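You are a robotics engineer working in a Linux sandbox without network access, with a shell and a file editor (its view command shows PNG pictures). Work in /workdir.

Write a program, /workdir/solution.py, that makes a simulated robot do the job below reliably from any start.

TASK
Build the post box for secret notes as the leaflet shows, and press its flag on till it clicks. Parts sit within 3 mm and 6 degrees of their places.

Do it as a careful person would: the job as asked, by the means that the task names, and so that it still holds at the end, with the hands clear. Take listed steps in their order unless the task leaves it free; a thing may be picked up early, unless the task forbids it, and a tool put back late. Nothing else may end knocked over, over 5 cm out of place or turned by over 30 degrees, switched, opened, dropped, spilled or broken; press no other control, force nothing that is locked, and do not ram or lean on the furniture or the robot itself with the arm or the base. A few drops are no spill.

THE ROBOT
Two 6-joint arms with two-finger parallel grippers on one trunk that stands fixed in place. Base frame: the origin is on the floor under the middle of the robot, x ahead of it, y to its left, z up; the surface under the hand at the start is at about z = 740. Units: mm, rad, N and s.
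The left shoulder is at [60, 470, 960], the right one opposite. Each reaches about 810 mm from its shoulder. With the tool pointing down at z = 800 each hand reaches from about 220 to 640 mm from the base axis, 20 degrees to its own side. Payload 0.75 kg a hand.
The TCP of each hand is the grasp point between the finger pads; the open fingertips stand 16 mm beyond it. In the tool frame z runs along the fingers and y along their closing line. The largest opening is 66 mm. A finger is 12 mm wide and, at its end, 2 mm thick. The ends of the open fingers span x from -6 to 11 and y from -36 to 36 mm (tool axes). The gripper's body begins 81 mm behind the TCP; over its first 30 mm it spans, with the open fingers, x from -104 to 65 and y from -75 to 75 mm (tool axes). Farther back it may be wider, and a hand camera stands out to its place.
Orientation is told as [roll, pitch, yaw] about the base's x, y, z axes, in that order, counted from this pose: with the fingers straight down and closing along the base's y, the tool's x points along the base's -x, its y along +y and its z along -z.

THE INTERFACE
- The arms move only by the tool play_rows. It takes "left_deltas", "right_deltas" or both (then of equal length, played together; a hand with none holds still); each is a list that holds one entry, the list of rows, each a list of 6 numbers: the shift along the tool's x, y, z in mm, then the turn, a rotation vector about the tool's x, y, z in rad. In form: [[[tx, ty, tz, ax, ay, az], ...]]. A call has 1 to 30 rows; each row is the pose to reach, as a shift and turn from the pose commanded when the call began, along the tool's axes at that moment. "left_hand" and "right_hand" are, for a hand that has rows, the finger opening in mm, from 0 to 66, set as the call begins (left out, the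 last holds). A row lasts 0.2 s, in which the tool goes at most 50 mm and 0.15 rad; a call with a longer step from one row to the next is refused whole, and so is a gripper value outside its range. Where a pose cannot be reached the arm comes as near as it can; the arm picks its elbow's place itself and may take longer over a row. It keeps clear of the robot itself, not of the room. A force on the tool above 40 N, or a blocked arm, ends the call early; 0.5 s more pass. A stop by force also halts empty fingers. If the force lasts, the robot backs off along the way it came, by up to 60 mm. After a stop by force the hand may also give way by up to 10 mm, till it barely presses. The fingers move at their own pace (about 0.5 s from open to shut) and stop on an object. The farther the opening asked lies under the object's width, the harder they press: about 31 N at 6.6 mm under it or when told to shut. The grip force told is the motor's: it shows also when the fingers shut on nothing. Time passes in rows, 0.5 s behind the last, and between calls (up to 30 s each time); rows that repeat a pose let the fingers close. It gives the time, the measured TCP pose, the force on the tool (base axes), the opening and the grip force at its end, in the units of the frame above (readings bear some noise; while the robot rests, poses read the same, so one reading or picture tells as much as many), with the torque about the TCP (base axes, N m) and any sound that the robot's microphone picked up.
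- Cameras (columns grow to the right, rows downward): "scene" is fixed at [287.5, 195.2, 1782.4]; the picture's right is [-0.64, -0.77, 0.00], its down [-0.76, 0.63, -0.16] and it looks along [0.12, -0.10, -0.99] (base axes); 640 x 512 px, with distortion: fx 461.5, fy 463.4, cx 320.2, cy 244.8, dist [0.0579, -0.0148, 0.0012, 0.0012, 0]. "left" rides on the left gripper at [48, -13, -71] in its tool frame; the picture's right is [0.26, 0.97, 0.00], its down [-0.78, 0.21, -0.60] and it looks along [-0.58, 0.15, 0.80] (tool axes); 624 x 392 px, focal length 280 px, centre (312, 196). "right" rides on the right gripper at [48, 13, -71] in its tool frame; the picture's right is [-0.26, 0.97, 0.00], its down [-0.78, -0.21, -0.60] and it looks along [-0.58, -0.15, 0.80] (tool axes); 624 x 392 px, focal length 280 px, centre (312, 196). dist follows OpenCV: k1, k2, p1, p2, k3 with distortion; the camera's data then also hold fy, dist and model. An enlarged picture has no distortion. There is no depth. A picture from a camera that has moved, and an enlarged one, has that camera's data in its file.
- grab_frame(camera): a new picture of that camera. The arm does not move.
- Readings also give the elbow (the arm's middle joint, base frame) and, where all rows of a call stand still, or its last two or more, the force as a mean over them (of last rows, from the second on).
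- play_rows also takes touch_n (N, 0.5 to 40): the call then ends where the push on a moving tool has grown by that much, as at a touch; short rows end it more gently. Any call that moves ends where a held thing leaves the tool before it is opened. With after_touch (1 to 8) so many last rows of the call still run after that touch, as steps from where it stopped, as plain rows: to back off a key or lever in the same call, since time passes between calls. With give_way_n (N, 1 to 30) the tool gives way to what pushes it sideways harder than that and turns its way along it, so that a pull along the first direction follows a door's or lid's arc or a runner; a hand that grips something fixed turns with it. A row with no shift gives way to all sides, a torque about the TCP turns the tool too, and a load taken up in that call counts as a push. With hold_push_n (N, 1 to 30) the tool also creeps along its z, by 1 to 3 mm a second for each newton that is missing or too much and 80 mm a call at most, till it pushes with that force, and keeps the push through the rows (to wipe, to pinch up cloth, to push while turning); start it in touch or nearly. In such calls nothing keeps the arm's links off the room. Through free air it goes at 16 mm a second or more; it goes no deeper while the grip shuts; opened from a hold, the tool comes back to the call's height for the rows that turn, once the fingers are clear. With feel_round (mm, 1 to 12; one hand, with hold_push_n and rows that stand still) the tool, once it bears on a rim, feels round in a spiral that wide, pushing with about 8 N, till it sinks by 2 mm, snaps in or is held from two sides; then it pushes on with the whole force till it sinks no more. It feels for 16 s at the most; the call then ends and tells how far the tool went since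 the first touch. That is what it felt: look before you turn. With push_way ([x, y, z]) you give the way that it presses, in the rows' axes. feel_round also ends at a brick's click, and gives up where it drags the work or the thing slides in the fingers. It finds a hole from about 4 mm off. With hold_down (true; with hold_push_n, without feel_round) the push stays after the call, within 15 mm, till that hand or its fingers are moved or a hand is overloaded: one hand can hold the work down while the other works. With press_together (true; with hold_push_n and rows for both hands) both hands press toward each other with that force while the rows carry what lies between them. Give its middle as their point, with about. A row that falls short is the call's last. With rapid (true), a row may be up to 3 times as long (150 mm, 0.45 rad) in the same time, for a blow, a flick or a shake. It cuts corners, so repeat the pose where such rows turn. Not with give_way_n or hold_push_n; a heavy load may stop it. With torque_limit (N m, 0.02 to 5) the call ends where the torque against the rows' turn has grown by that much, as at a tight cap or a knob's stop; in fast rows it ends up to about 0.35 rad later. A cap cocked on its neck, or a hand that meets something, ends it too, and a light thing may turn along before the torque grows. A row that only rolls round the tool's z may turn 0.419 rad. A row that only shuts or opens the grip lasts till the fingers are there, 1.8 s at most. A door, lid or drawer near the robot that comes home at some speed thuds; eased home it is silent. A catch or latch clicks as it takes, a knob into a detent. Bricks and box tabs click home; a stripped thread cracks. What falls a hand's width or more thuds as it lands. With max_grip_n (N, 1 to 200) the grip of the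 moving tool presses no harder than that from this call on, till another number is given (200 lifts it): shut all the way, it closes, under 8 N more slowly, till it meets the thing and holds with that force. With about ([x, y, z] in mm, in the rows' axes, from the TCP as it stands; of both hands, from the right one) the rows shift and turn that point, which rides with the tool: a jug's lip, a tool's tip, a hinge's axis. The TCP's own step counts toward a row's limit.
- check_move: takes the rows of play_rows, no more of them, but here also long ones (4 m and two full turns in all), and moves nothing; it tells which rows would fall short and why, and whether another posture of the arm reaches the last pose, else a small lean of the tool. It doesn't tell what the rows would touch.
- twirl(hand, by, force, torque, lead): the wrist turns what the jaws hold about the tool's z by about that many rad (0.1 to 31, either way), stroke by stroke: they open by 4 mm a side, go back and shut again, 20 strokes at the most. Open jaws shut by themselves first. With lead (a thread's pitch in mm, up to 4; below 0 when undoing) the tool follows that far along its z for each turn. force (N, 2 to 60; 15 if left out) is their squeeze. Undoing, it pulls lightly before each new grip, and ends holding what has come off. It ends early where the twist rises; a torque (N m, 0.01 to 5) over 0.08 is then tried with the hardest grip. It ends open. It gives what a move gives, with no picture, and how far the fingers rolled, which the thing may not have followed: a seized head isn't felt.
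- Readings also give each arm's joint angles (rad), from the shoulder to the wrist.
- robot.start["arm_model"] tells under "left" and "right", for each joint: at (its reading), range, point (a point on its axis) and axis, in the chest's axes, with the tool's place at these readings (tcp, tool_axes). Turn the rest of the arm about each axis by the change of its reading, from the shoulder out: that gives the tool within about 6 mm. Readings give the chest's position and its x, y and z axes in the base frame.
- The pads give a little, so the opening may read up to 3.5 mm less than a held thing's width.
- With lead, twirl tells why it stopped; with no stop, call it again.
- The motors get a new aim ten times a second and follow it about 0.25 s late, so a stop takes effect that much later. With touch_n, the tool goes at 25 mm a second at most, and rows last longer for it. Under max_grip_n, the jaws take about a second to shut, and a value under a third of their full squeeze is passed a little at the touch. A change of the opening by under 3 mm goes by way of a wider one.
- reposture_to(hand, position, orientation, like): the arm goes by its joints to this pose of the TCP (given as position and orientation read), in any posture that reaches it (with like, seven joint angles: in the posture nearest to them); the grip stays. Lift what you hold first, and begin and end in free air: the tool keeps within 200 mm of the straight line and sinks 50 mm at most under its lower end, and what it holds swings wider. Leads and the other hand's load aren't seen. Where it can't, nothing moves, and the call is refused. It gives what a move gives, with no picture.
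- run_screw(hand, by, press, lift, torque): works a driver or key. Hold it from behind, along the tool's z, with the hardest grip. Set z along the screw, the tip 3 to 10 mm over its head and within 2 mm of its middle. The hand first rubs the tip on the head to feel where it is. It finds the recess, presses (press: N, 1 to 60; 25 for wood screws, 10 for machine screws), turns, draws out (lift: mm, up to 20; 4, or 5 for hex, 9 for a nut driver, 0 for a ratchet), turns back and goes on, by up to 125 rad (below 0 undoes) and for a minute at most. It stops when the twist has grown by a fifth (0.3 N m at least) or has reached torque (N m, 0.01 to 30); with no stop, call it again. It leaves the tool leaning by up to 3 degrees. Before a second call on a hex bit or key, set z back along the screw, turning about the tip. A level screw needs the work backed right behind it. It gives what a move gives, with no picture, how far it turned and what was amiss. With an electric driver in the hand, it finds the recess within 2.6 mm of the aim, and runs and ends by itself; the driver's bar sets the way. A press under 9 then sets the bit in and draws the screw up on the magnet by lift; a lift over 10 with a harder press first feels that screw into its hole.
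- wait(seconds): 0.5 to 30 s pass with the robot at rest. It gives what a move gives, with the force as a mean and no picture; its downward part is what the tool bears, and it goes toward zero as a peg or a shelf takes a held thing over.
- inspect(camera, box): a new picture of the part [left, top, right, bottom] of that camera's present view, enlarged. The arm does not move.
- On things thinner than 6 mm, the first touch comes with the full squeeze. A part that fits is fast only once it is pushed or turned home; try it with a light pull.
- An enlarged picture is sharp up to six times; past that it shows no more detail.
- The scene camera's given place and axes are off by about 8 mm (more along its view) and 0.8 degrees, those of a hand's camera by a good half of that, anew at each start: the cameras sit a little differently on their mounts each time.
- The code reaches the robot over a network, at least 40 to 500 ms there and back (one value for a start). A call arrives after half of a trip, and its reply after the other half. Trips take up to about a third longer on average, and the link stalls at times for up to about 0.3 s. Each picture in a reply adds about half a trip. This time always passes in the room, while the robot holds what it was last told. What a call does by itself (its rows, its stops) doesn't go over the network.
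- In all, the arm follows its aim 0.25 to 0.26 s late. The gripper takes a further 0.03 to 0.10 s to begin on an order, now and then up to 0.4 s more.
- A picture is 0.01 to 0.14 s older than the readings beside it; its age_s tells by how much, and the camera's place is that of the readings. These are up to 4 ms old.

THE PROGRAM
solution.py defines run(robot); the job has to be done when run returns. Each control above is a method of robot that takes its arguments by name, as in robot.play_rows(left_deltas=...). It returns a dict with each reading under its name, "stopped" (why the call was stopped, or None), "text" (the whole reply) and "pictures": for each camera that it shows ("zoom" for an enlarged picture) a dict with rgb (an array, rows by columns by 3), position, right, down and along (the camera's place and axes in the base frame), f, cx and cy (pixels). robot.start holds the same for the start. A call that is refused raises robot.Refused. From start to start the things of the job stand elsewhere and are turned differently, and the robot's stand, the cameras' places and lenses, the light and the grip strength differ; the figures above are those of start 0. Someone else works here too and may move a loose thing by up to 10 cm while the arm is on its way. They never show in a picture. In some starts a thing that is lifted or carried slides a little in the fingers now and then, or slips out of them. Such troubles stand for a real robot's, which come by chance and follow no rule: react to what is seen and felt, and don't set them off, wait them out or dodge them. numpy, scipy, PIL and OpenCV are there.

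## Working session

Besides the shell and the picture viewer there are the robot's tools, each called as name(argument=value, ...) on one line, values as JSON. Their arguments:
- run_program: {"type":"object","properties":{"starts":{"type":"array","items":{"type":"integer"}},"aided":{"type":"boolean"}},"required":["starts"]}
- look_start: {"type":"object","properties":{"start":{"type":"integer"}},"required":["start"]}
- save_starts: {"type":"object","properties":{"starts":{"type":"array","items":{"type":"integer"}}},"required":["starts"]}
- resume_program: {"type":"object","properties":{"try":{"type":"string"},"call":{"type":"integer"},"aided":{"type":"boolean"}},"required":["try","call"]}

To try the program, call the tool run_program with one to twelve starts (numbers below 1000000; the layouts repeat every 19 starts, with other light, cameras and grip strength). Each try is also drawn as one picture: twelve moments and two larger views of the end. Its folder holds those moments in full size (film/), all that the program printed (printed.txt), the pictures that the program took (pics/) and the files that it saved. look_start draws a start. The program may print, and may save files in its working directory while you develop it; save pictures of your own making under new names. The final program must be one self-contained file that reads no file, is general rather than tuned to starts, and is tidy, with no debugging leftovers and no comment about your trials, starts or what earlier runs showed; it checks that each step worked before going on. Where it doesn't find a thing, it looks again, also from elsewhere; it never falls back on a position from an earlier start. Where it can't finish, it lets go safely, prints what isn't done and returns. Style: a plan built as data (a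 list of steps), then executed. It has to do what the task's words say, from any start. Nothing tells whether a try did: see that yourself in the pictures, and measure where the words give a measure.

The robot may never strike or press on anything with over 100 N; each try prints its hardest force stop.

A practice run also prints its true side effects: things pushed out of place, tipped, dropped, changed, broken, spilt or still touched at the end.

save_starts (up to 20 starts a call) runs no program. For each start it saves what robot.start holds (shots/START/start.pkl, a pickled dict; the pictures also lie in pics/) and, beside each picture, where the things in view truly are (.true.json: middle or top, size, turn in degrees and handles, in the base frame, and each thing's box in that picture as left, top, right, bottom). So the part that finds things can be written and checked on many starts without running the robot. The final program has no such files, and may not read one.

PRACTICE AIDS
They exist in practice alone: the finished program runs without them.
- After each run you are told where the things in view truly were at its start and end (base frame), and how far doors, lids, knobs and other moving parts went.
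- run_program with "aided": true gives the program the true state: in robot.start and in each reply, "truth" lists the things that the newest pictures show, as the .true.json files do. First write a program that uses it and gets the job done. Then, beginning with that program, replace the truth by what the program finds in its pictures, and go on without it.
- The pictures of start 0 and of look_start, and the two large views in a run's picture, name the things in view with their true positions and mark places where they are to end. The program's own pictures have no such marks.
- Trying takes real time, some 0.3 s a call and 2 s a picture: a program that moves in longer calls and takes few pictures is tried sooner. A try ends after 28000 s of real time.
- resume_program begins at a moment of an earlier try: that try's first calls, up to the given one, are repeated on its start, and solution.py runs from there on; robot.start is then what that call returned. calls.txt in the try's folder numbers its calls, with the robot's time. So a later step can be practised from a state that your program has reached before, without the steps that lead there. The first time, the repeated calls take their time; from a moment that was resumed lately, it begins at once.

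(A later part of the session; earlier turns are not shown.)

```bash
cd /workdir; cat dev/src/50_plan.py dev/src/60_table.py
```

```text
# ---------------------------------------------------------------- where parts go and how they are held

WALLS = ("yellow wall", "blue wall", "red wall")
FOUR_WAYS = [pose(rotation=spin(k * QUARTER)) for k in range(4)]
POST_TOP = SOCKET_FLOOR + POST_HEIGHT
ROOF_SEAT = pose((0, 0, POST_TOP - PLUG_HEIGHT))
WALL_SEAT = pose((-SOCKET_PLACE, 0, BASE_TOP))

# The seats on the base, whose front is its -x side. Each is a list of the poses that are equally good.
SEATS = {
    "post": [[way @ pose((-SOCKET_PLACE, -SOCKET_PLACE, SOCKET_FLOOR))] for way in FOUR_WAYS],
    "yellow wall": [[FOUR_WAYS[2] @ WALL_SEAT @ way for way in FOUR_WAYS[::2]]],
    "blue wall": [[side @ WALL_SEAT @ way for way in FOUR_WAYS[::2]] for side in FOUR_WAYS[1::2]],
    "red wall": [[WALL_SEAT]],
    "roof": [[ROOF_SEAT @ way for way in FOUR_WAYS]],
    "flag": [[ROOF_SEAT @ pose((0, 0, KNOB_TOP), spin(-QUARTER))]]}
# How far a part sinks from where it first enters its seat.
DEPTH = {"post": BASE_TOP - SOCKET_FLOOR, "roof": PLUG_HEIGHT, "flag": PEG_TOP - KNOB_TOP,
         **dict.fromkeys(WALLS, POST_TOP - BASE_TOP)}
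FOOT = {"post": (10, 10), "roof": (39, 39), "flag": (3, 3), **dict.fromkeys(WALLS, (2, 33))}  # half of what enters
HOVER = 22.0  # the slow descent begins this far above the entry
HANDY, OUT_OF_REACH = 1.5, 6.0  # costs: up to the first all is easy, from the second on it can't be done
STANDOFF = 70.0  # the hand looks at a part from this far before it grips


class Grasp:
    """A way to hold a part: the tool's frame on it, the opening before and while it holds, and a cost.
    The pads pinch the place with a spot that lies bite mm beyond the TCP."""

    def __init__(self, place, bite, azimuth, tilt, opening, width, cost=0.0):
        self.pinch = pose(place, spin(azimuth) @ pitch(-tilt) @ DOWNWARD)
        self.frame = self.pinch @ pose((0, 0, -bite))
        self.opening, self.width = opening, width
        self.cost = cost + (2.2 * (tilt - 0.1)) ** 2 * (1 if tilt > 0 else 2)

    def through(self, seat):
        """This grasp of a seated part as a grasp of the base."""
        result = copy.copy(self)
        result.pinch, result.frame, result.cost = seat @ self.pinch, seat @ self.frame, self.cost + 0.3
        return result


def grasps_of(kind):
    tilts = np.arange(-3, 6) * 0.17
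    if kind == "post":
        return [Grasp((0, 0, height), 0, k * QUARTER, tilt, 36, 20, 0.2 * (height > 70))
                for height in (62, 76) for k in range(4) for tilt in tilts]
    if kind in WALLS:
        base = upright(0, 0, 0)
        posts = [Body("post", base @ seat) for seat, in SEATS["post"]]
        grasps = [Grasp((0, along, WALL_HEIGHT - down), 2, side * QUARTER, tilt, 18, 4, abs(along) / 25 + (14 - down) / 8)
                  for along in (0, -7, 7, -14, 14) for down in (14, 9) for side in (-1, 1) for tilt in tilts]
        return [grasp for grasp in grasps if clearance(base @ WALL_SEAT @ grasp.frame, grasp.opening, posts) > 4.5]
    if kind == "roof":
        return [Grasp((0, 0, KNOB_TOP - 7), 7, k * np.pi / 8, tilt, 40, 22) for k in range(16) for tilt in tilts[2:]]
    if kind == "flag":
        return [Grasp((0, 0, 13.5), 10, k * np.pi / 8, tilt, 34, 18) for k in range(16) for tilt in tilts[2:]]
    rim = (62 + SOCKET_PLACE + SOCKET_HALF) / 2
    return [Grasp(spin(k * QUARTER) @ (rim, along, BASE_TOP - 5), 11, (k + side) * QUARTER, tilt, 22, 10)
            for k in range(4) for along in (-SOCKET_PLACE, SOCKET_PLACE) for side in (-1, 1) for tilt in tilts[2:6]]


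GRASPS = {kind: grasps_of(kind) for kind in [*SEATS, "base"]}
WORKSITE = np.array([330.0, 0.0])  # where both arms work best


def drawn_back(frame, distance):
    return frame @ pose((0, 0, -distance))


def strain(distance):
    """The cost of working with the wrist this far from the shoulder, where the arm grows unsteady."""
    return np.where(distance < REACH - 4, (np.maximum(distance - 520, 0) / 60) ** 2, np.inf)


def room(frame, grasp, bodies):
    """Whether the hand has room to come to this frame, or to leave it, along its fingers."""
    return all(clearance(drawn_back(frame, back), grasp.opening, bodies) > 2.5 for back in (0, 25))


def can_take(arm, frame, grasp, others):
    """Whether the arm can grip a part that lies at this frame."""
    tool = frame @ grasp.frame
    return tool[2, 2] < -0.5 and arm.reaches(tool, 2) and arm.reaches(drawn_back(tool, STANDOFF)) \
        and room(tool, grasp, others)


def takings(arms, part, others):
    """The arms and grasps with which a part can be picked up where it is."""
    return [(arm, grasp) for arm in arms for grasp in GRASPS[part.kind] if can_take(arm, part.frame, grasp, others)
            and hand_shape(grasp.width + 1).distance(apply(inv(grasp.frame), part.shape.sparse)).min() > 0]


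def seating_cost(arm, grasp, kind, target, others):
    """The cost of bringing a part, held this way, down into the target pose; infinite if it can't be done."""
    tool = target @ grasp.frame
    high = shifted(tool, UP * (DEPTH[kind] + HOVER / 2))
    if not (arm.reaches(tool, 4) and arm.reaches(high, 4) and room(tool, grasp, others)):
        return np.inf
    return grasp.cost + float(strain(norm(arm.wrist(high))))


def reach_costs(places, ways):
    """The least cost of a task on the base, with that at each of the places (x, y, yaw).
    The ways to do it are given as (arm, cost, tool frame on the base)."""
    cosine, sine, best = np.cos(places[:, 2]), np.sin(places[:, 2]), np.full(len(places), 50.0)
    wrists = {(arm, *np.round((frame[:3, 3] - HAND * frame[:3, 2]) / 6) * 6): cost
              for arm, cost, frame in sorted(ways, key=lambda way: -way[1])}
    for (arm, x, y, z), cost in wrists.items():
        distance = np.sqrt((places[:, 0] + cosine * x - sine * y - arm.shoulder[0]) ** 2
                           + (places[:, 1] + sine * x + cosine * y - arm.shoulder[1]) ** 2
                           + (TABLE + z - arm.shoulder[2]) ** 2)
        best = np.minimum(best, cost + np.minimum(strain(distance), OUT_OF_REACH + np.abs(distance - REACH) / 15))
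    return best


def footprint(body):
    """Points round a thing's outline on the table."""
    return np.unique(np.round(apply(body.frame, body.shape.sparse)[:, :2] / 4), axis=0) * 4


def gaps(places, half, points):
    """How near the points come to a square of this half width at each of the places (x, y, yaw)."""
    x, y = points[:, 0] - places[..., :1], points[:, 1] - places[..., 1:2]
    cosine, sine = np.cos(places[..., 2:]), np.sin(places[..., 2:])
    along, across = np.abs(cosine * x + sine * y) - half, np.abs(cosine * y - sine * x) - half
    outside = np.hypot(np.maximum(along, 0), np.maximum(across, 0))
    return (outside + np.minimum(np.maximum(along, across), 0)).min(-1, initial=1000.0)

# ---------------------------------------------------------------- the table

def note(*words):
    pass


def seat_priors(parts):
    """The play that parts have in their holders."""
    play = {"post": ((0.25, 0.25, 0.15), (0.008, 0.008, 0.012)), "rack": ((0.4, 0.8, 0.2), (0.003, 0.02, 0.005))}
    return [Prior(part, *play.get(part.kind, play.get(part.holder.kind, ((0.8, 0.8, 0.4), 0.01))),
                  part.holder, part.seat) for part in parts]


class Table:
    """What is known of the things on the table, and what the arms can do with them."""

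    def __init__(self, arms):
        self.arms = arms
        self.things, self.fixtures, self.base = [], [PLATFORM], None
        self.clutter = grid((235,), np.arange(-400, 400, 10))  # spots that aren't bare table, besides the things

    def group(self, body):
        """The base or rack that a body belongs to, or the body itself, followed by all that sits in it."""
        root = body.holder or body
        return [root] + [thing for thing in self.things if thing.holder is root]

    @property
    def box(self):
        return self.group(self.base)

    def loose(self, kind):
        return [thing for thing in self.things if thing.kind == kind and thing.holder is not self.base]

    def besides(self, *bodies):
        return [body for body in self.things + self.fixtures if body not in bodies]

    def put(self, body, frame):
        """Notes that a body, with all that sits in it, is now at this frame."""
        change = frame @ inv(body.frame)
        for member in self.group(body):
            member.frame = change @ member.frame

    def open_seats(self, kind):
        filled = [thing.seat[:3, 3] for thing in self.box[1:]]
        return [seat for seat in SEATS[kind] if all(norm(seat[0][:3, 3] - place) > 5 for place in filled)]

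    def ways(self, kind):
        """The arms, parts and grasps with which a loose part of this kind can be picked up."""
        return [(arm, part, grasp) for part in self.loose(kind)
                for arm, grasp in takings(self.arms, part, self.besides(part))]

    def choose(self, kind, ways):
        """The cost, arm, part, grasp and seat for the next part of this kind.
        The hardest of the handy seats comes first, and the parts that hem the base in."""
        choices = []
        for seat in self.open_seats(kind):
            options = [(seating_cost(arm, grasp, kind, self.base.frame @ frame, self.besides(part)),
                        arm, part, grasp, frame) for arm, part, grasp in ways for frame in seat]
            choices += sorted(options, key=lambda o: o[0] + norm(o[2].position - self.base.position) / 500)[:1]
        return min(choices, key=lambda choice: choice[0] if choice[0] > HANDY else -choice[0], default=(np.inf,))

    def building_costs(self, places, kind):
        """How awkward it is to finish the box with the base at each of the places; the next kind counts double."""
        total = np.zeros(len(places))
        for later in filter(self.loose, SEATS):
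            if later == "flag":
                ways = list(itertools.product(self.arms, GRASPS[later]))
            else:
                ways = [(arm, grasp) for arm in self.arms for grasp in GRASPS[later]
                        if any(arm.reaches(part.frame @ grasp.frame, 8) for part in self.loose(later))]
            lift = pose(UP * (DEPTH[later] + HOVER / 2))
            for seat in SEATS[later] if later == "post" else self.open_seats(later):
                total += (0.5 if kind == "post" != later else 1.0) * reach_costs(
                    places, [(arm, grasp.cost, lift @ frame @ grasp.frame) for arm, grasp in ways for frame in seat])
        return total

    def handles(self):
        """The arms and grasps with which the base can be slid: by a socket's rim or by a part in it."""
        grasps = [(self.base, grasp) for grasp in GRASPS["base"]]
        grasps += [(part, grasp.through(part.seat)) for part in self.box[1:] for grasp in GRASPS[part.kind]
                   if grasp.cost < 1]
        return [(arm, grasp) for arm in self.arms for part, grasp in grasps
                if can_take(arm, self.base.frame, grasp, self.besides(part))]

    def better_place(self, kind, ways):
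        """Chooses the base's front while that is free. Gives the arm, grasp and frame
        for a straight slide that makes the building much easier, if there is one."""
        here = np.r_[self.base.position[:2], yaw_of(self.base.frame)]
        places = np.vstack([here, grid(np.arange(310, max(here[0], 480) + 5, 12.5), np.arange(-150, 200, 12.5),
                                       here[2] + np.arange(-4, 5) * 0.2)])
        fronts = 1 if any(part.kind in WALLS for part in self.box) else 4
        turned = np.vstack([places + (0, 0, k * QUARTER) for k in range(fronts)])
        costs = self.building_costs(turned, kind).reshape(fronts, -1)
        front = costs[:, 0].argmin()
        self.base.frame = self.base.frame @ FOUR_WAYS[front]
        for part in self.box[1:]:
            part.seat = inv(FOUR_WAYS[front]) @ part.seat
        places[:, 2] += front * QUARTER
        here, others = places[0], self.besides(*self.box)
        outlines = [footprint(thing) for thing in others if thing in self.things and not thing.holder] + [self.clutter]
        travel = norm(places[:, :2] - here[:2], axis=1) + 80 * np.abs(places[:, 2] - here[2])
        costs = costs.min(0) + travel / 400
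        if self.choose(kind, ways)[0] > HANDY:
            worth = costs < costs[0] - 0.6
        else:
            worth = costs < min(costs[0] - 2, costs.min() + 2.5)
        if not worth.any():
            return None
        places, costs, travel, handles = places[worth], costs[worth], travel[worth], self.handles()
        effort = reach_costs(places, [(arm, grasp.cost, grasp.frame) for arm, grasp in handles])
        shares = np.linspace(0, 1, 16)
        for i in sorted(np.flatnonzero(effort < OUT_OF_REACH), key=lambda i: costs[i] + effort[i] / 2):
            path = here + shares[:, None] * (places[i] - here)
            if not all((gap > np.minimum(gap[0] - 2 + 0.15 * shares * travel[i], 11)).all() and gap[-1] > 11
                       for gap in (gaps(path, 62, outline) for outline in outlines)):
                continue
            frames = [upright(*place) for place in path[::3]]
            for arm, grasp in sorted(handles, key=lambda handle: handle[1].cost + max(
                    strain(norm(handle[0].wrist(frame @ handle[1].frame))) for frame in frames[::5]))[:12]:
                if can_take(arm, frames[-1], grasp, others) and all(
                        arm.reaches(tool, 4) and clearance(tool, grasp.width, others) > 4
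                        for tool in (frame @ grasp.frame for frame in frames[1:])):
                    note("slide", arm.name, here, places[i], grasp.pinch[:3, 3], round(grasp.cost, 2))
                    return arm, grasp, frames[-1]
        return None

    def in_the_way(self, part):
        """Whether a small part stands where the box is to be built, too near it to be picked up later."""
        site = WORKSITE if self.loose("post") else self.base.position[:2]
        return norm(part.position[:2] - site) < 165

    def spare_place(self, arm, part, grasp, grip):
        """A free spot where the arm can stand a part that it holds with this grip, and take it from above."""
        places = grid(np.arange(270, 560, 20), np.arange(-340, 350, 20), (0,))
        outlines = [footprint(thing) for thing in self.things if thing is not part] + [self.clutter]
        free = gaps(places, 0, np.vstack(outlines)) - norm(part.shape.corners[0, :2])
        far = np.array([norm(places[:, :2] - each.shoulder[:2], axis=1) for each in self.arms])
        crowding = sum(np.maximum(200 - norm(places[:, :2] - site, axis=1), 0)
                       for site in (WORKSITE, self.base.position[:2]))
        costs = np.abs(far.min(0) - 440) / 100 - np.minimum(free, 70) / 25 + crowding / 20 \
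            + norm(places[:, :2] - part.position[:2], axis=1) / 400
        for i in np.argsort(costs)[:150]:
            frames = [upright(*places[i, :2], yaw) for yaw in np.arange(12) * np.pi / 6]
            for frame in sorted(frames, key=lambda frame: abs(norm(arm.wrist(frame @ inv(grip))) - 400)):
                tool = frame @ inv(grip)
                if free[i] > 15 and all(
                        arm.reaches(back, 8) and clearance(back, grasp.opening, self.besides(part)) > 3
                        for back in (tool, drawn_back(tool, 50), shifted(tool, UP * 60))):
                    return frame
        return None
```

```bash
cd /workdir; cat dev/src/80_job.py dev/dbg.py dev/dv.py dev/ex7.py dev/build.py dev/lg.sh
```

```text
# ---------------------------------------------------------------- the job

def check(stopped):
    if stopped:
        raise Trouble(stopped)


class Job(Table):
    """The steps that build the box."""

    def __init__(self, robot):
        super().__init__([Arm(robot, name) for name in ("left", "right")])
        self.robot = robot

    def other(self, arm):
        return self.arms[arm is self.arms[0]]

    # getting about

    def travel(self, arm, goal, **options):
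        floor = max(thing.corners[:, 2].max() for thing in self.things + [PLATFORM] if thing is not arm.load) + 22
        check(arm.follow(arm.route(goal, floor), **options))

    def park(self, arm):
        rest = pose((300, 470 * arm.side, 1000), DOWNWARD)
        if norm(arm.tool[:3, 3] - rest[:3, 3]) > 40:
            self.travel(arm, rest)

    # picking up and putting down

    def spot(self, arm, part):
        """Looks at a part from the hand and corrects its pose; tells whether it is there."""
        group = self.group(part)
        root, others = group[0], [*self.things, arm.body()]
        view = arm.picture(np.vstack([body.corners for body in group]), 20)
        for reach in (18, 8):
            contours = [Contour(view, body, others) for body in group]
            shift, _ = slide(view, contours, reach * view.scale(part.middle))
            moved = view.at_height(view.project(part.middle) + shift, part.middle[2])
            self.put(root, shifted(root.frame, moved - part.middle))
        priors = [Prior(root, (10, 10, 1), (0.004, 0.004, 0.15)), *seat_priors(group[1:])]
        fit = Fit([view], group, priors, others, (12, 8, 6, 4, 3, 2))
        note(fit, "spot", round(fit.support([part]), 2), part.position)
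        return min(fit.support(), fit.support([part])) > 0.45

    def seize(self, arm, part, grasp):
        """Closes the fingers on a part."""
        self.park(self.other(arm))
        self.travel(arm, drawn_back(part.frame @ grasp.frame, STANDOFF), opening=OPEN)
        if not self.spot(arm, part):
            raise Trouble(f"the {part.kind} is not where it was")
        tool = part.frame @ grasp.frame
        check(arm.move(drawn_back(tool, 45), opening=grasp.opening))
        arm.settle(drawn_back(tool, 40), 1.5, tries=2)
        check(arm.move(tool, 4))
        note(arm, "down", tool)
        arm.settle(tool, (1.0, 1.0, 1.3), tries=4)
        arm.fingers(0)
        note(arm, "closed", tool)
        if abs(arm.width - grasp.width + 1) > 3.5:
            raise Trouble(f"the fingers missed the {part.kind}")
        slip = difference(inv(arm.tool) @ part.frame @ grasp.pinch, inv(grasp.frame) @ grasp.pinch)
        arm.grip = nudged(inv(grasp.frame) @ grasp.pinch, slip * (1, 0, 1, 0, 1, 0)) @ inv(grasp.pinch)
        arm.grasp, arm.opening = grasp, grasp.width

    def pick(self, arm, part, grasp):
        self.seize(arm, part, grasp)
        arm.load, part.holder = part, None
        check(arm.move(shifted(arm.tool, UP * 25), 6))

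    def let_go(self, arm):
        arm.load = None
        arm.fingers(arm.grasp.opening)
        check(arm.move(drawn_back(arm.tool, 55), 6))

    def put_down(self, arm):
        """Stands the held part on a free spot."""
        part = arm.load
        frame = self.spare_place(arm, part, arm.grasp, arm.grip)
        if frame is None:
            raise Trouble(f"no room to put the {part.kind} down")
        self.travel(arm, shifted(frame, UP * 25) @ inv(arm.grip))
        arm.settle(shifted(frame, UP * 20) @ inv(arm.grip), 3.0, tries=2)
        check(arm.plumb(TABLE + 6 - part.position[2], 1.5))
        idle = arm.force[2]
        for _ in range(8):
            if part.position[2] < TABLE - 5 or (part.position[2] < TABLE + 3 and arm.force[2] > idle + 2.5):
                break
            check(arm.plumb(-2.5, 0.5))
            note(arm, "put", None, part.position)
        part.frame = upright(*part.position[:2], yaw_of(part.frame))
        self.let_go(arm)

    def move_aside(self, kind):
        """Moves a part to where it is out of the way and easily taken."""
        ways = sorted(self.ways(kind), key=lambda way: way[2].cost)
        for arm, part, grasp in ways[:12]:
            if self.spare_place(arm, part, grasp, inv(grasp.frame)) is not None:
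                self.pick(arm, part, grasp)
                self.put_down(arm)
                return True
        return False

    def slide_base(self, arm, grasp, frame):
        self.seize(arm, self.base, grasp)
        start = arm.tool
        goal = upright(*frame[:2, 3], yaw_of(frame), self.base.position[2]) @ inv(self.base.frame) @ start
        check(arm.follow([shifted(step @ inv(self.base.frame) @ start, -UP) for step in
                          line(self.base.frame, goal @ inv(start) @ self.base.frame, 2.5)], False))
        note(arm, "slid", goal)
        reached = arm.tool @ inv(start) @ self.base.frame
        self.put(self.base, upright(*reached[:2, 3], yaw_of(reached)))
        self.let_go(arm)
        arm.fingers(OPEN)
        if not self.spot(arm, self.base):
            raise Trouble("the base did not come along")

    # putting in

    def target(self, kind, seat):
        """Where a seat is, going by the parts that it enters."""
        holders = [thing for thing in self.box[1:] if thing.kind == ("roof" if kind == "flag" else "post")]
        if kind == "post":
            return self.base.frame @ seat
        if kind in WALLS:
            holders = sorted(holders, key=lambda post: norm(post.seat[:3, 3] - seat[:3, 3]))[:2]
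        top = (0, 0, KNOB_TOP if kind == "flag" else POST_HEIGHT)
        ideal = np.array([apply(self.base.frame @ holder.seat, top) for holder in holders])
        actual = np.array([apply(holder.frame, top) for holder in holders])
        arms = ideal - ideal.mean(0)
        twist = np.cross(arms, actual - ideal)[:, 2].sum() / max((arms ** 2).sum(), 1)
        return nudged(self.base.frame @ seat, np.r_[(actual - ideal).mean(0), 0, 0, twist])

    def watch(self, arm, seat):
        """Brings the other hand's camera to where it sees the held part enter its seat."""
        watcher, kind = self.other(arm), arm.load.kind
        target = self.base.frame @ seat
        mouth = apply(target, np.c_[rectangle(*np.add(FOOT[kind], 5)), np.full(4, DEPTH[kind] + 1)])
        hands = [arm.body(), arm.body(target @ inv(arm.grip))]
        middle = mouth.mean(0) + UP * (0 if kind in ("roof", "flag") else 20)
        toward = middle - watcher.shoulder
        radial, own = math.atan2(toward[1], toward[0]), yaw_of(arm.tool @ pose(rotation=DOWNWARD))
        ranked = []
        for azimuth, elevation, distance in grid(radial + np.linspace(-1.5, 1.5, 17), (0.3, 0.45, 0.6, 0.75, 0.9),
                                                 (230, 270, 320)):
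            frame = watcher.viewpoint(middle, distance, azimuth, elevation)
            if watcher.reaches(frame, 5):
                eye, hidden = (frame @ watcher.mount)[:3, 3], np.zeros(len(mouth), bool)
                for body in self.besides(arm.load) + hands[:1]:
                    hidden |= body.shape.hides(apply(inv(body.frame), mouth), apply(inv(body.frame), eye), -0.5)
                if kind in WALLS:
                    angle = abs(abs(wrap(azimuth - yaw_of(target) + QUARTER, np.pi)) - 0.4)
                else:
                    angle = 0.4 * abs(math.cos(azimuth - own))
                ranked.append((3 * hidden.mean() + distance / 300 + angle + 0.1 * abs(azimuth - radial)
                               + 2 * abs(elevation - {"roof": 0.3, "flag": 0.45}.get(kind, 0.7)), frame))
        for _, frame in sorted(ranked, key=lambda entry: entry[0]):
            if clearance(frame, OPEN, self.besides() + hands) > 25:
                self.travel(watcher, frame, opening=OPEN)
                watcher.sight = watcher.mount
                return
        raise Trouble("no place to watch from")

    def gauge(self, arm, search=5.0):
        """Measures the held part and the box together, from both hands."""
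        part, watcher, box = arm.load, self.other(arm), self.box
        points = np.vstack([body.corners for body in (part, *box)])
        views = [arm.picture(points, 5 + search), watcher.picture(points, 5 + search)]
        camera, start, best = views[1].camera, {body: body.frame for body in (part, *box)}, None
        others, round_part = [*self.things, arm.body(), watcher.body()], part.kind in ("roof", "flag")
        for search, swing in [(search, 0), (14, 0), (14, 0.15), (14, -0.15), (20, 0.3), (20, -0.3), (30, 0)]:
            for body, frame in start.items():
                body.frame = frame
            camera.frame = watcher.tool @ watcher.sight
            part.frame = about(apply(part.frame, arm.grasp.pinch[:3, 3]), arm.tool[:3, 1] * swing) @ part.frame
            priors = [Prior(self.base, (3 + search, 3 + search, 2), (0.005, 0.005, 0.03)), Prior(camera, 4, 0.008),
                      Prior(part, (2, 1, 2), (0.03, 0.08, 0.05) if round_part else (0.012, 0.08, 0.012),
                            pivot=arm.grasp.pinch), *seat_priors(box[1:])]
            fit = Fit(views, [part, *box], priors, others, (7, 5, 3, 2), [box, [part]], search)
            merit = min(fit.support([part]), fit.support([part], views[1]) + 0.1, fit.support(box))
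            if best is None or merit > best[0]:
                best = merit, fit, {body: body.frame for body in (camera, *start)}
            if merit > 0.6:
                break
        for body, frame in (best[2] if best[0] > 0.35 else start).items():
            body.frame = frame
        note(best[1], "gauge", part, box, swing, search)
        if best[0] <= 0.35:
            raise Trouble(f"can't make out the {part.kind} at the box")
        watcher.sight, arm.grip = inv(watcher.tool) @ camera.frame, inv(arm.tool) @ part.frame

    def offset(self, part, seat):
        """How far a part is from its seat, in the seat's axes."""
        return difference(inv(self.target(part.kind, seat)) @ part.frame, np.eye(4))

    def over(self, arm, seat, height):
        """The tool frame that holds the part this high over its seat."""
        return self.target(arm.load.kind, seat) @ pose((0, 0, height)) @ inv(arm.grip)

    def height(self, part, seat):
        """How far the highest corner of a part's foot is above its seat."""
        foot = np.c_[rectangle(*FOOT[part.kind]), np.zeros(4)]
        return apply(inv(self.target(part.kind, seat)) @ part.frame, foot)[:, 2].max()

    def descend(self, arm, seat, height, step=0.35):
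        check(arm.sink(self.over(arm, seat, height), arm.grip[:3, 3], step))
        note(arm, "sink", self.offset(arm.load, seat))

    def enter(self, arm, seat):
        """Lines the held part up on a slow way down and tries it lightly in its seat; tells whether it went in."""
        part, depth = arm.load, DEPTH[arm.load.kind]
        if not arm.trim.any() or np.abs(arm.trim).max() > 0.02 or tilt_of(part.frame) > 0.03:
            check(arm.move(self.over(arm, seat, depth + HOVER), 6))
            arm.settle(self.over(arm, seat, depth + HOVER), 2.0, arm.grip[:3, 3], 2)
        check(arm.plumb(-6, 1.0))
        for height in (12, 9):
            self.descend(arm, seat, depth + height)
        self.gauge(arm)
        note(arm, "ready", self.offset(part, seat))
        for height in (6, 3.5, 1.5, -1.5, -4.5):
            if self.offset(part, seat)[2] > depth + height:
                self.descend(arm, seat, depth + height)
        self.gauge(arm)
        note(arm, "tried", self.offset(part, seat), self.height(part, seat).round(1))
        return self.height(part, seat) < depth - 2 and norm(self.offset(part, seat)[:2]) < 4

    def press_home(self, arm, seat):
        """Lowers a part that has entered, with more force only where it resists; tells whether it got home."""
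        part = arm.load
        for push in (5, 9, 15, 22):
            for _ in range(15):
                height = self.offset(part, seat)[2]
                if height < -2.5 or (height < 1.5 and arm.force[2] > 3.5):
                    return True
                if arm.force[2] > push:
                    break
                if height > 10:
                    self.descend(arm, seat, max(height - 20, 6), 1.2)
                else:
                    self.descend(arm, seat, height - 3.5, 0.5)
            self.gauge(arm)
            note(arm, "pressed", self.offset(part, seat), self.height(part, seat).round(1))
            if norm(self.offset(part, seat)[:2]) > 4 or tilt_of(part.frame) > 0.08:
                break
        return False

    def insert(self, arm, seat):
        part, top = arm.load, DEPTH[arm.load.kind] + HOVER
        self.travel(arm, self.over(arm, seat, top))
        self.watch(arm, seat)
        self.gauge(arm, 12)
        for _ in range(15):
            if not all(arm.reaches(self.over(arm, seat, height)) for height in (0, top - HOVER / 2)):
                raise Trouble(f"the {part.kind} has turned in the fingers")
            if self.enter(arm, seat) and self.press_home(arm, seat):
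                return
            check(arm.plumb(top - self.offset(part, seat)[2], 2))
        raise Trouble(f"the {part.kind} won't go in")

    def examine(self, arm):
        """Looks the box over from both hands; gives the parts that aren't seen to sit in their seats."""
        box, watcher = self.box, self.other(arm)
        points = np.vstack([body.corners for body in box])
        views = [arm.picture(points, 12), watcher.picture(points, 12)]
        views[1].camera.frame = watcher.tool @ watcher.sight
        priors = [Prior(self.base, (10, 10, 2), (0.005, 0.005, 0.05)), Prior(views[1].camera, 4, 0.008)]
        fit = Fit(views, box, priors + seat_priors(box[1:]), [*self.things, arm.body(), watcher.body()],
                  (7, 5, 3, 2), [box], 10)
        note(fit, "examine", [(round(fit.support([b]), 2), round(norm(b.position - apply(self.base.frame, b.seat[:3, 3])), 1)) for b in box[1:]])

    def make_room(self, kind):
        """Clears the flag away and slides the base as needed; gives the choice for the next part of this kind."""
        if kind not in ("roof", "flag") and any(map(self.in_the_way, self.loose("flag"))):
            self.move_aside("flag")
        ways = self.ways(kind)
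        for _ in range(4):
            slide_to = self.better_place(kind, ways) if kind != "flag" else None
            if slide_to is None:
                break
            self.slide_base(*slide_to)
            ways = self.ways(kind)
        choice = self.choose(kind, ways)
        if choice[0] > 2 and kind not in WALLS and self.move_aside(kind):
            choice = self.choose(kind, self.ways(kind))
        if choice[0] == np.inf:
            raise Trouble(f"no way to bring the {kind} to its seat")
        return choice

    def build_in(self, kind):
        cost, arm, part, grasp, seat = self.make_room(kind)
        note("build", arm.name, kind, round(float(cost), 2), part.position, seat[:3, 3], grasp.pinch[:3, 3], np.degrees(np.arccos(-grasp.frame[2, 2])).round())
        self.pick(arm, part, grasp)
        self.insert(arm, seat)
        part.holder, part.seat, part.frame = self.base, seat, self.target(kind, seat)
        self.let_go(arm)
        self.examine(arm)
import json,pickle,os,sys
np.set_printoptions(precision=2,suppress=True,linewidth=220)
def cam_of(p): return Body('camera',pose(p['position'],Rotation.from_matrix(np.array([p['right'],p['down'],p['along']]).T).as_matrix()))
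def loadpic(f):
    p=json.load(open(f[:-4]+'.json')); p['rgb']=cv2.imread(f)[:,:,::-1]; return p
def overlay(view,matches,label=''):
    im=np.ascontiguousarray(view.rgb[:,:,::-1].astype(np.uint8))
    for m in matches:
        if m.view is not view: continue
        c=Contour(view,m.body,[x.body for x in matches])
        for p in c.pixels:
            if view.inside(p): cv2.circle(im,tuple(int(x) for x in np.round(p*8)),6,(255,0,255),-1,cv2.LINE_AA,3)
        if len(m.points):
            for p,o in zip(view.project(apply(m.body.frame,m.points)),m.offsets):
                if abs(o)<.7+.15*m.scale: cv2.circle(im,tuple(int(x) for x in np.round(p*8)),7,(255,255,0),-1,cv2.LINE_AA,3)
    cv2.putText(im,label,(4,im.shape[0]-6),0,.45,(0,255,255),1)
    return im
def hcat(ims):
    h=max(i.shape[0] for i in ims); return np.hstack([np.pad(i,((0,h-i.shape[0]),(0,0),(0,0))) for i in ims])
def vcat(ims):
    w=max(i.shape[1] for i in ims); return np.vstack([np.pad(i,((0,0),(0,w-i.shape[1]),(0,0))) for i in ims])
def tile(ims,n): return vcat([hcat(ims[i:i+n]) for i in range(0,len(ims),n)])
# development harness
import time,types,traceback
def truths(r,name): return [t for t in r.get('truth',[]) if name in t['name']]
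def tframe(t): return upright(*t['centre'][:2],np.radians(t['yaw']),t['foot_top_z'][0])
def deg(t): return np.r_[t[:3],np.degrees(t[3:])]
class Log:
    def __init__(s,robot):
        s.rb=robot; s.start=robot.start; s.Refused=robot.Refused; s.last=robot.start; s.n=0; s.clock=0
    def __getattr__(s,k):
        def f(**kw):
            r=getattr(s.rb,k)(**kw); s.last=r; s.n+=1; s.clock=r.get('clock',s.clock)
            if r.get('stopped'): print('   call',s.n,k,'STOPPED',r['stopped'][:200])
            for l in r['text'].split('\n'):
                if 'sound' in l or 'heard' in l or 'short' in l or 'click' in l or 'thud' in l: print('   call',s.n,k,l[:200],[x for x in r if 'sound' in x])
            return r
        return f
NIM=[0]; RB=[None]
def note(*w):
    rb=RB[0]; head='%4d %5.0f'%(rb.n,rb.clock)
    if isinstance(w[0],Fit):
        fit=w[0]; views=list(dict.fromkeys(m.view for m in fit.matches)); NIM[0]+=1
        cv2.imwrite('v%03d.jpg'%NIM[0],hcat([overlay(v,fit.matches,'%d %s %.2f'%(NIM[0],w[1],fit.support(view=v))) for v in views]),[1,92])
        if w[1]=='gauge': print(head,'v%03d'%NIM[0],'gauge part',[round(fit.support([w[2]],v),2) for v in views],'box',[round(fit.support(w[3],v),2) for v in views],w[4:],'base',w[3][0].position,np.degrees(yaw_of(w[3][0].frame)).round(2))
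        else: print(head,'v%03d'%NIM[0],w[1],'%.2f'%fit.support(),*w[2:])
    elif isinstance(w[0],Arm):
        a=w[0]; x=w[2] if len(w)>2 else None
        print(head,a.name[0],w[1],a.tool[:3,3] if x is None else deg(difference(a.tool,x) if x.ndim==2 else x),'F',a.force,'w',a.width,'trim',(a.trim[3:]*1000).round(0),*w[3:])
    else: print(head,*w)
sys.modules.setdefault('solmod',types.ModuleType('solmod'))
for _n,_c in list(globals().items()):
    if isinstance(_c,type) and _c.__module__==__name__: _c.__module__='solmod'; setattr(sys.modules['solmod'],_n,_c)
def ckpt(J,name):
    rb=J.robot; J.robot=None
    for a in J.arms: a.robot=None
    pickle.dump((J,rb.n,NIM[0]),open('ck_%s.pkl'%name,'wb')); print('CHECKPOINT',name,'call',rb.n); J.robot=rb
    for a in J.arms: a.robot=rb
def restore(robot,f):
    sys.stdout=open('log.txt','w',buffering=1)
    J,n,NIM[0]=pickle.load(open(f,'rb')); rb=RB[0]=Log(robot); rb.n=n; J.robot=rb
    for a in J.arms: a.robot=rb
    for b in J.things:
        b.shape=SHAPES.get(b.kind,b.shape)
        if not hasattr(b,'holder'):
            b.holder=J.base if b.seat is not None else None
            if b.kind in WALLS and b.seat is None: b.holder=J.things[1]; b.seat=inv(b.holder.frame)@b.frame
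    return J
def true_setup(robot):
    sys.stdout=open('log.txt','w',buffering=1)
    rb=RB[0]=Log(robot); J=Job(rb); r=robot.start
    J.base=Body('base',tframe(truths(r,'box base')[0])); posts=[Body('post',tframe(t)) for t in truths(r,'grooved')]
    red=truths(r,'slotted')[0]['centre']; rack=Body('rack',upright(red[0]+57,red[1],0))
    walls=[Body({RED:'red',BLUE:'blue',YELLOW:'yellow'}[c]+' wall',upright(red[0]+57+x,red[1],0,746)) for x,c in RACK_SLOTS]
    for w in walls: w.holder,w.seat=rack,inv(rack.frame)@w.frame
    J.things=[J.base,rack,Body('roof',tframe(truths(r,'roof')[0])),Body('flag',tframe(truths(r,'flag')[0])@pose((0,-8.5,0))),*posts,*walls]
    for a in J.arms: a.anchor(); J.park(a)
    S=[]; base=J.base; arms=J.arms
    for a in arms:
        d=base.position-a.shoulder; radial=np.arctan2(d[1],d[0]); n=0
        C=[a.viewpoint(base.middle,dist,radial+az,el) for dist in (220,260,300,350) for az in np.linspace(-1.5,1.5,11) for el in (.55,.7,.85,1.,1.15)]
        C=[g for g in C if a.reaches(g,5) and a.lowest(g)>860]; Q=np.array([a.inverse(g) for g in C])*(1,1,1,1,1,.5)
        ch=[int(norm(Q-Q.mean(0),axis=1).argmin())]
        while len(ch)<7: ch.append(int(norm(Q[:,None]-Q[ch],axis=2).min(1).argmax()))
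        for g in [C[i] for i in ch[:1]+sorted(ch[1:],key=lambda i:Q[i,5])]:
            J.travel(a,g)
            v=a.picture(base.corners,45 if n<2 else 15); pr=Prior(v.camera,20,.08)
            aim_camera(v,[base],J.things,55,(-.08,-.04,0,.04,.08),(-.06,0,.06))
            F=Fit([v],[base],[pr],J.things,(10,7,5,4,3,2,2))
            if F.support()>.5: S.append(Sighting(a,base,F,v)); n+=1; m=calibrate(arms,S)
            else: note(F,'cal')
        J.park(a)
    print('misfit',m); print('base',base.position,np.degrees(yaw_of(base.frame)),truths(r,'box base')[0]['centre'])
    return J
def tru(J,name):
    return [(t['centre'],t['yaw'],t['tilt']) for t in truths(J.robot.last,name)]
def run(robot):
    J=true_setup(robot); ckpt(J,'cal')
    try:
        for i,kind in enumerate(['post']*4+['yellow wall','blue wall','blue wall','red wall','roof','flag']):
            J.build_in(kind); ckpt(J,str(i))
    except Exception: traceback.print_exc(file=sys.stdout)
import glob,sys
src=''.join(open(f).read() for f in sorted(glob.glob('/workdir/dev/src/[0-9]*.py')))
open('/workdir/dev/sol.py','w').write(src)
extra=''.join('\n'+open(f).read() for f in sys.argv[1:] if f!='-')
if sys.argv[1:]!=['-']: open('/workdir/solution.py','w').write(src.rstrip('\n')+'\n'+extra)
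#!/bin/bash
# usage: lg.sh run [grep -v pattern]
cut -c1-190 /workdir/runs/$1/log.txt | sed 's/  */ /g; s/\[ /[/g; s/ trim \[.*\]//' | grep -vE "${2:-^$}"
```

run_program(starts=[9], aided=true)

```text
start 9: the program ran to its end; ended at 1003 s after 443 calls; force stops 0; side effects: none; picture: runs/033_start9/film.png
truly, at the start (base frame, mm): post box base middle [348.0, -10.0, 750.0], turned 180.0 degrees; grooved post middle [302.0, 152.0, 785.0], turned -96.0 degrees; grooved post middle [267.0, 200.0, 785.0], turned 17.0 degrees; grooved post middle [489.0, 133.0, 785.0], turned -82.0 degrees; grooved post middle [343.0, 204.0, 785.0], turned -158.0 degrees; slotted wall middle [328.0, -155.0, 783.0], turned -90.0 degrees; plywood wall middle [404.0, -155.0, 783.0], turned -90.0 degrees; plywood wall middle [366.0, -155.0, 783.0], turned -90.0 degrees; plywood wall middle [442.0, -155.0, 783.0], turned -90.0 degrees; post box roof middle [477.0, 316.0, 765.0], turned -168.0 degrees; flag middle [507.0, 15.0, 769.0], turned -121.0 degrees; stick-on wax seal middle [412.0, 455.0, 787.0], turned -90.0 degrees; seal holder middle [443.0, 455.0, 762.0], turned -90.0 degrees; note bundle middle [395.0, -395.0, 748.0], turned -6.0 degrees; leaflet middle [704.0, -15.0, 873.0], turned -98.0 degrees; creased sheet right corner middle [342.0, 563.0, 751.0], turned to -16.0 degrees (shut -180.0, open 0.0)
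truly, at the end (base frame, mm): post box base middle [347.0, -9.0, 750.0], turned 179.0 degrees; grooved post middle [389.0, -51.0, 791.0], turned 89.0 degrees; grooved post middle [306.0, 34.0, 791.0], turned -91.0 degrees; grooved post middle [305.0, -50.0, 791.0], turned -1.0 degrees; grooved post middle [390.0, 33.0, 791.0], turned 179.0 degrees; plywood wall middle [348.0, 33.0, 797.0], turned 0.0 degrees; plywood wall middle [347.0, -51.0, 797.0], turned -1.0 degrees; post box roof middle [347.0, -9.0, 855.0], turned -91.0 degrees; flag middle [339.0, -9.0, 902.0], turned 89.0 degrees; note bundle middle [395.0, -395.0, 748.0], turned -6.0 degrees; leaflet middle [704.0, -15.0, 873.0], turned -98.0 degrees; pink mailer left inner wall middle [363.0, -504.0, 741.0], turned to 0.0 degrees (shut 90.0, open 0.0)
truly, parts that move: creased sheet right corner turns from -180 (shut) to 0 (open) degrees: -16 at the start, -16 to -16 on the way, -16 at the end; creased sheet front flap turns from 180 (shut) to 0 (open) degrees: 17.9 at the start, 17.9 to 17.9 on the way, 17.9 at the end; pink mailer left inner wall turns from 90 (shut) to 0 (open) degrees: 0 at the start, 0 to 0 on the way, 0 at the end; pink mailer left wall top turns from 90 (shut) to 0 (open) degrees: 0 at the start, 0 to 0 on the way, 0 at the end; pink mailer left front ear turns from 90 (shut) to 0 (open) degrees: -0 at the start, -0 to -0 on the way, -0 at the end; pink mailer left outer wall turns from 90 (shut) to 0 (open) degrees: -0 at the start, -0 to -0 on the way, -0 at the end; pink mailer left back ear turns from 90 (shut) to 0 (open) degrees: 0 at the start, 0 to 0 on the way, 0 at the end
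```

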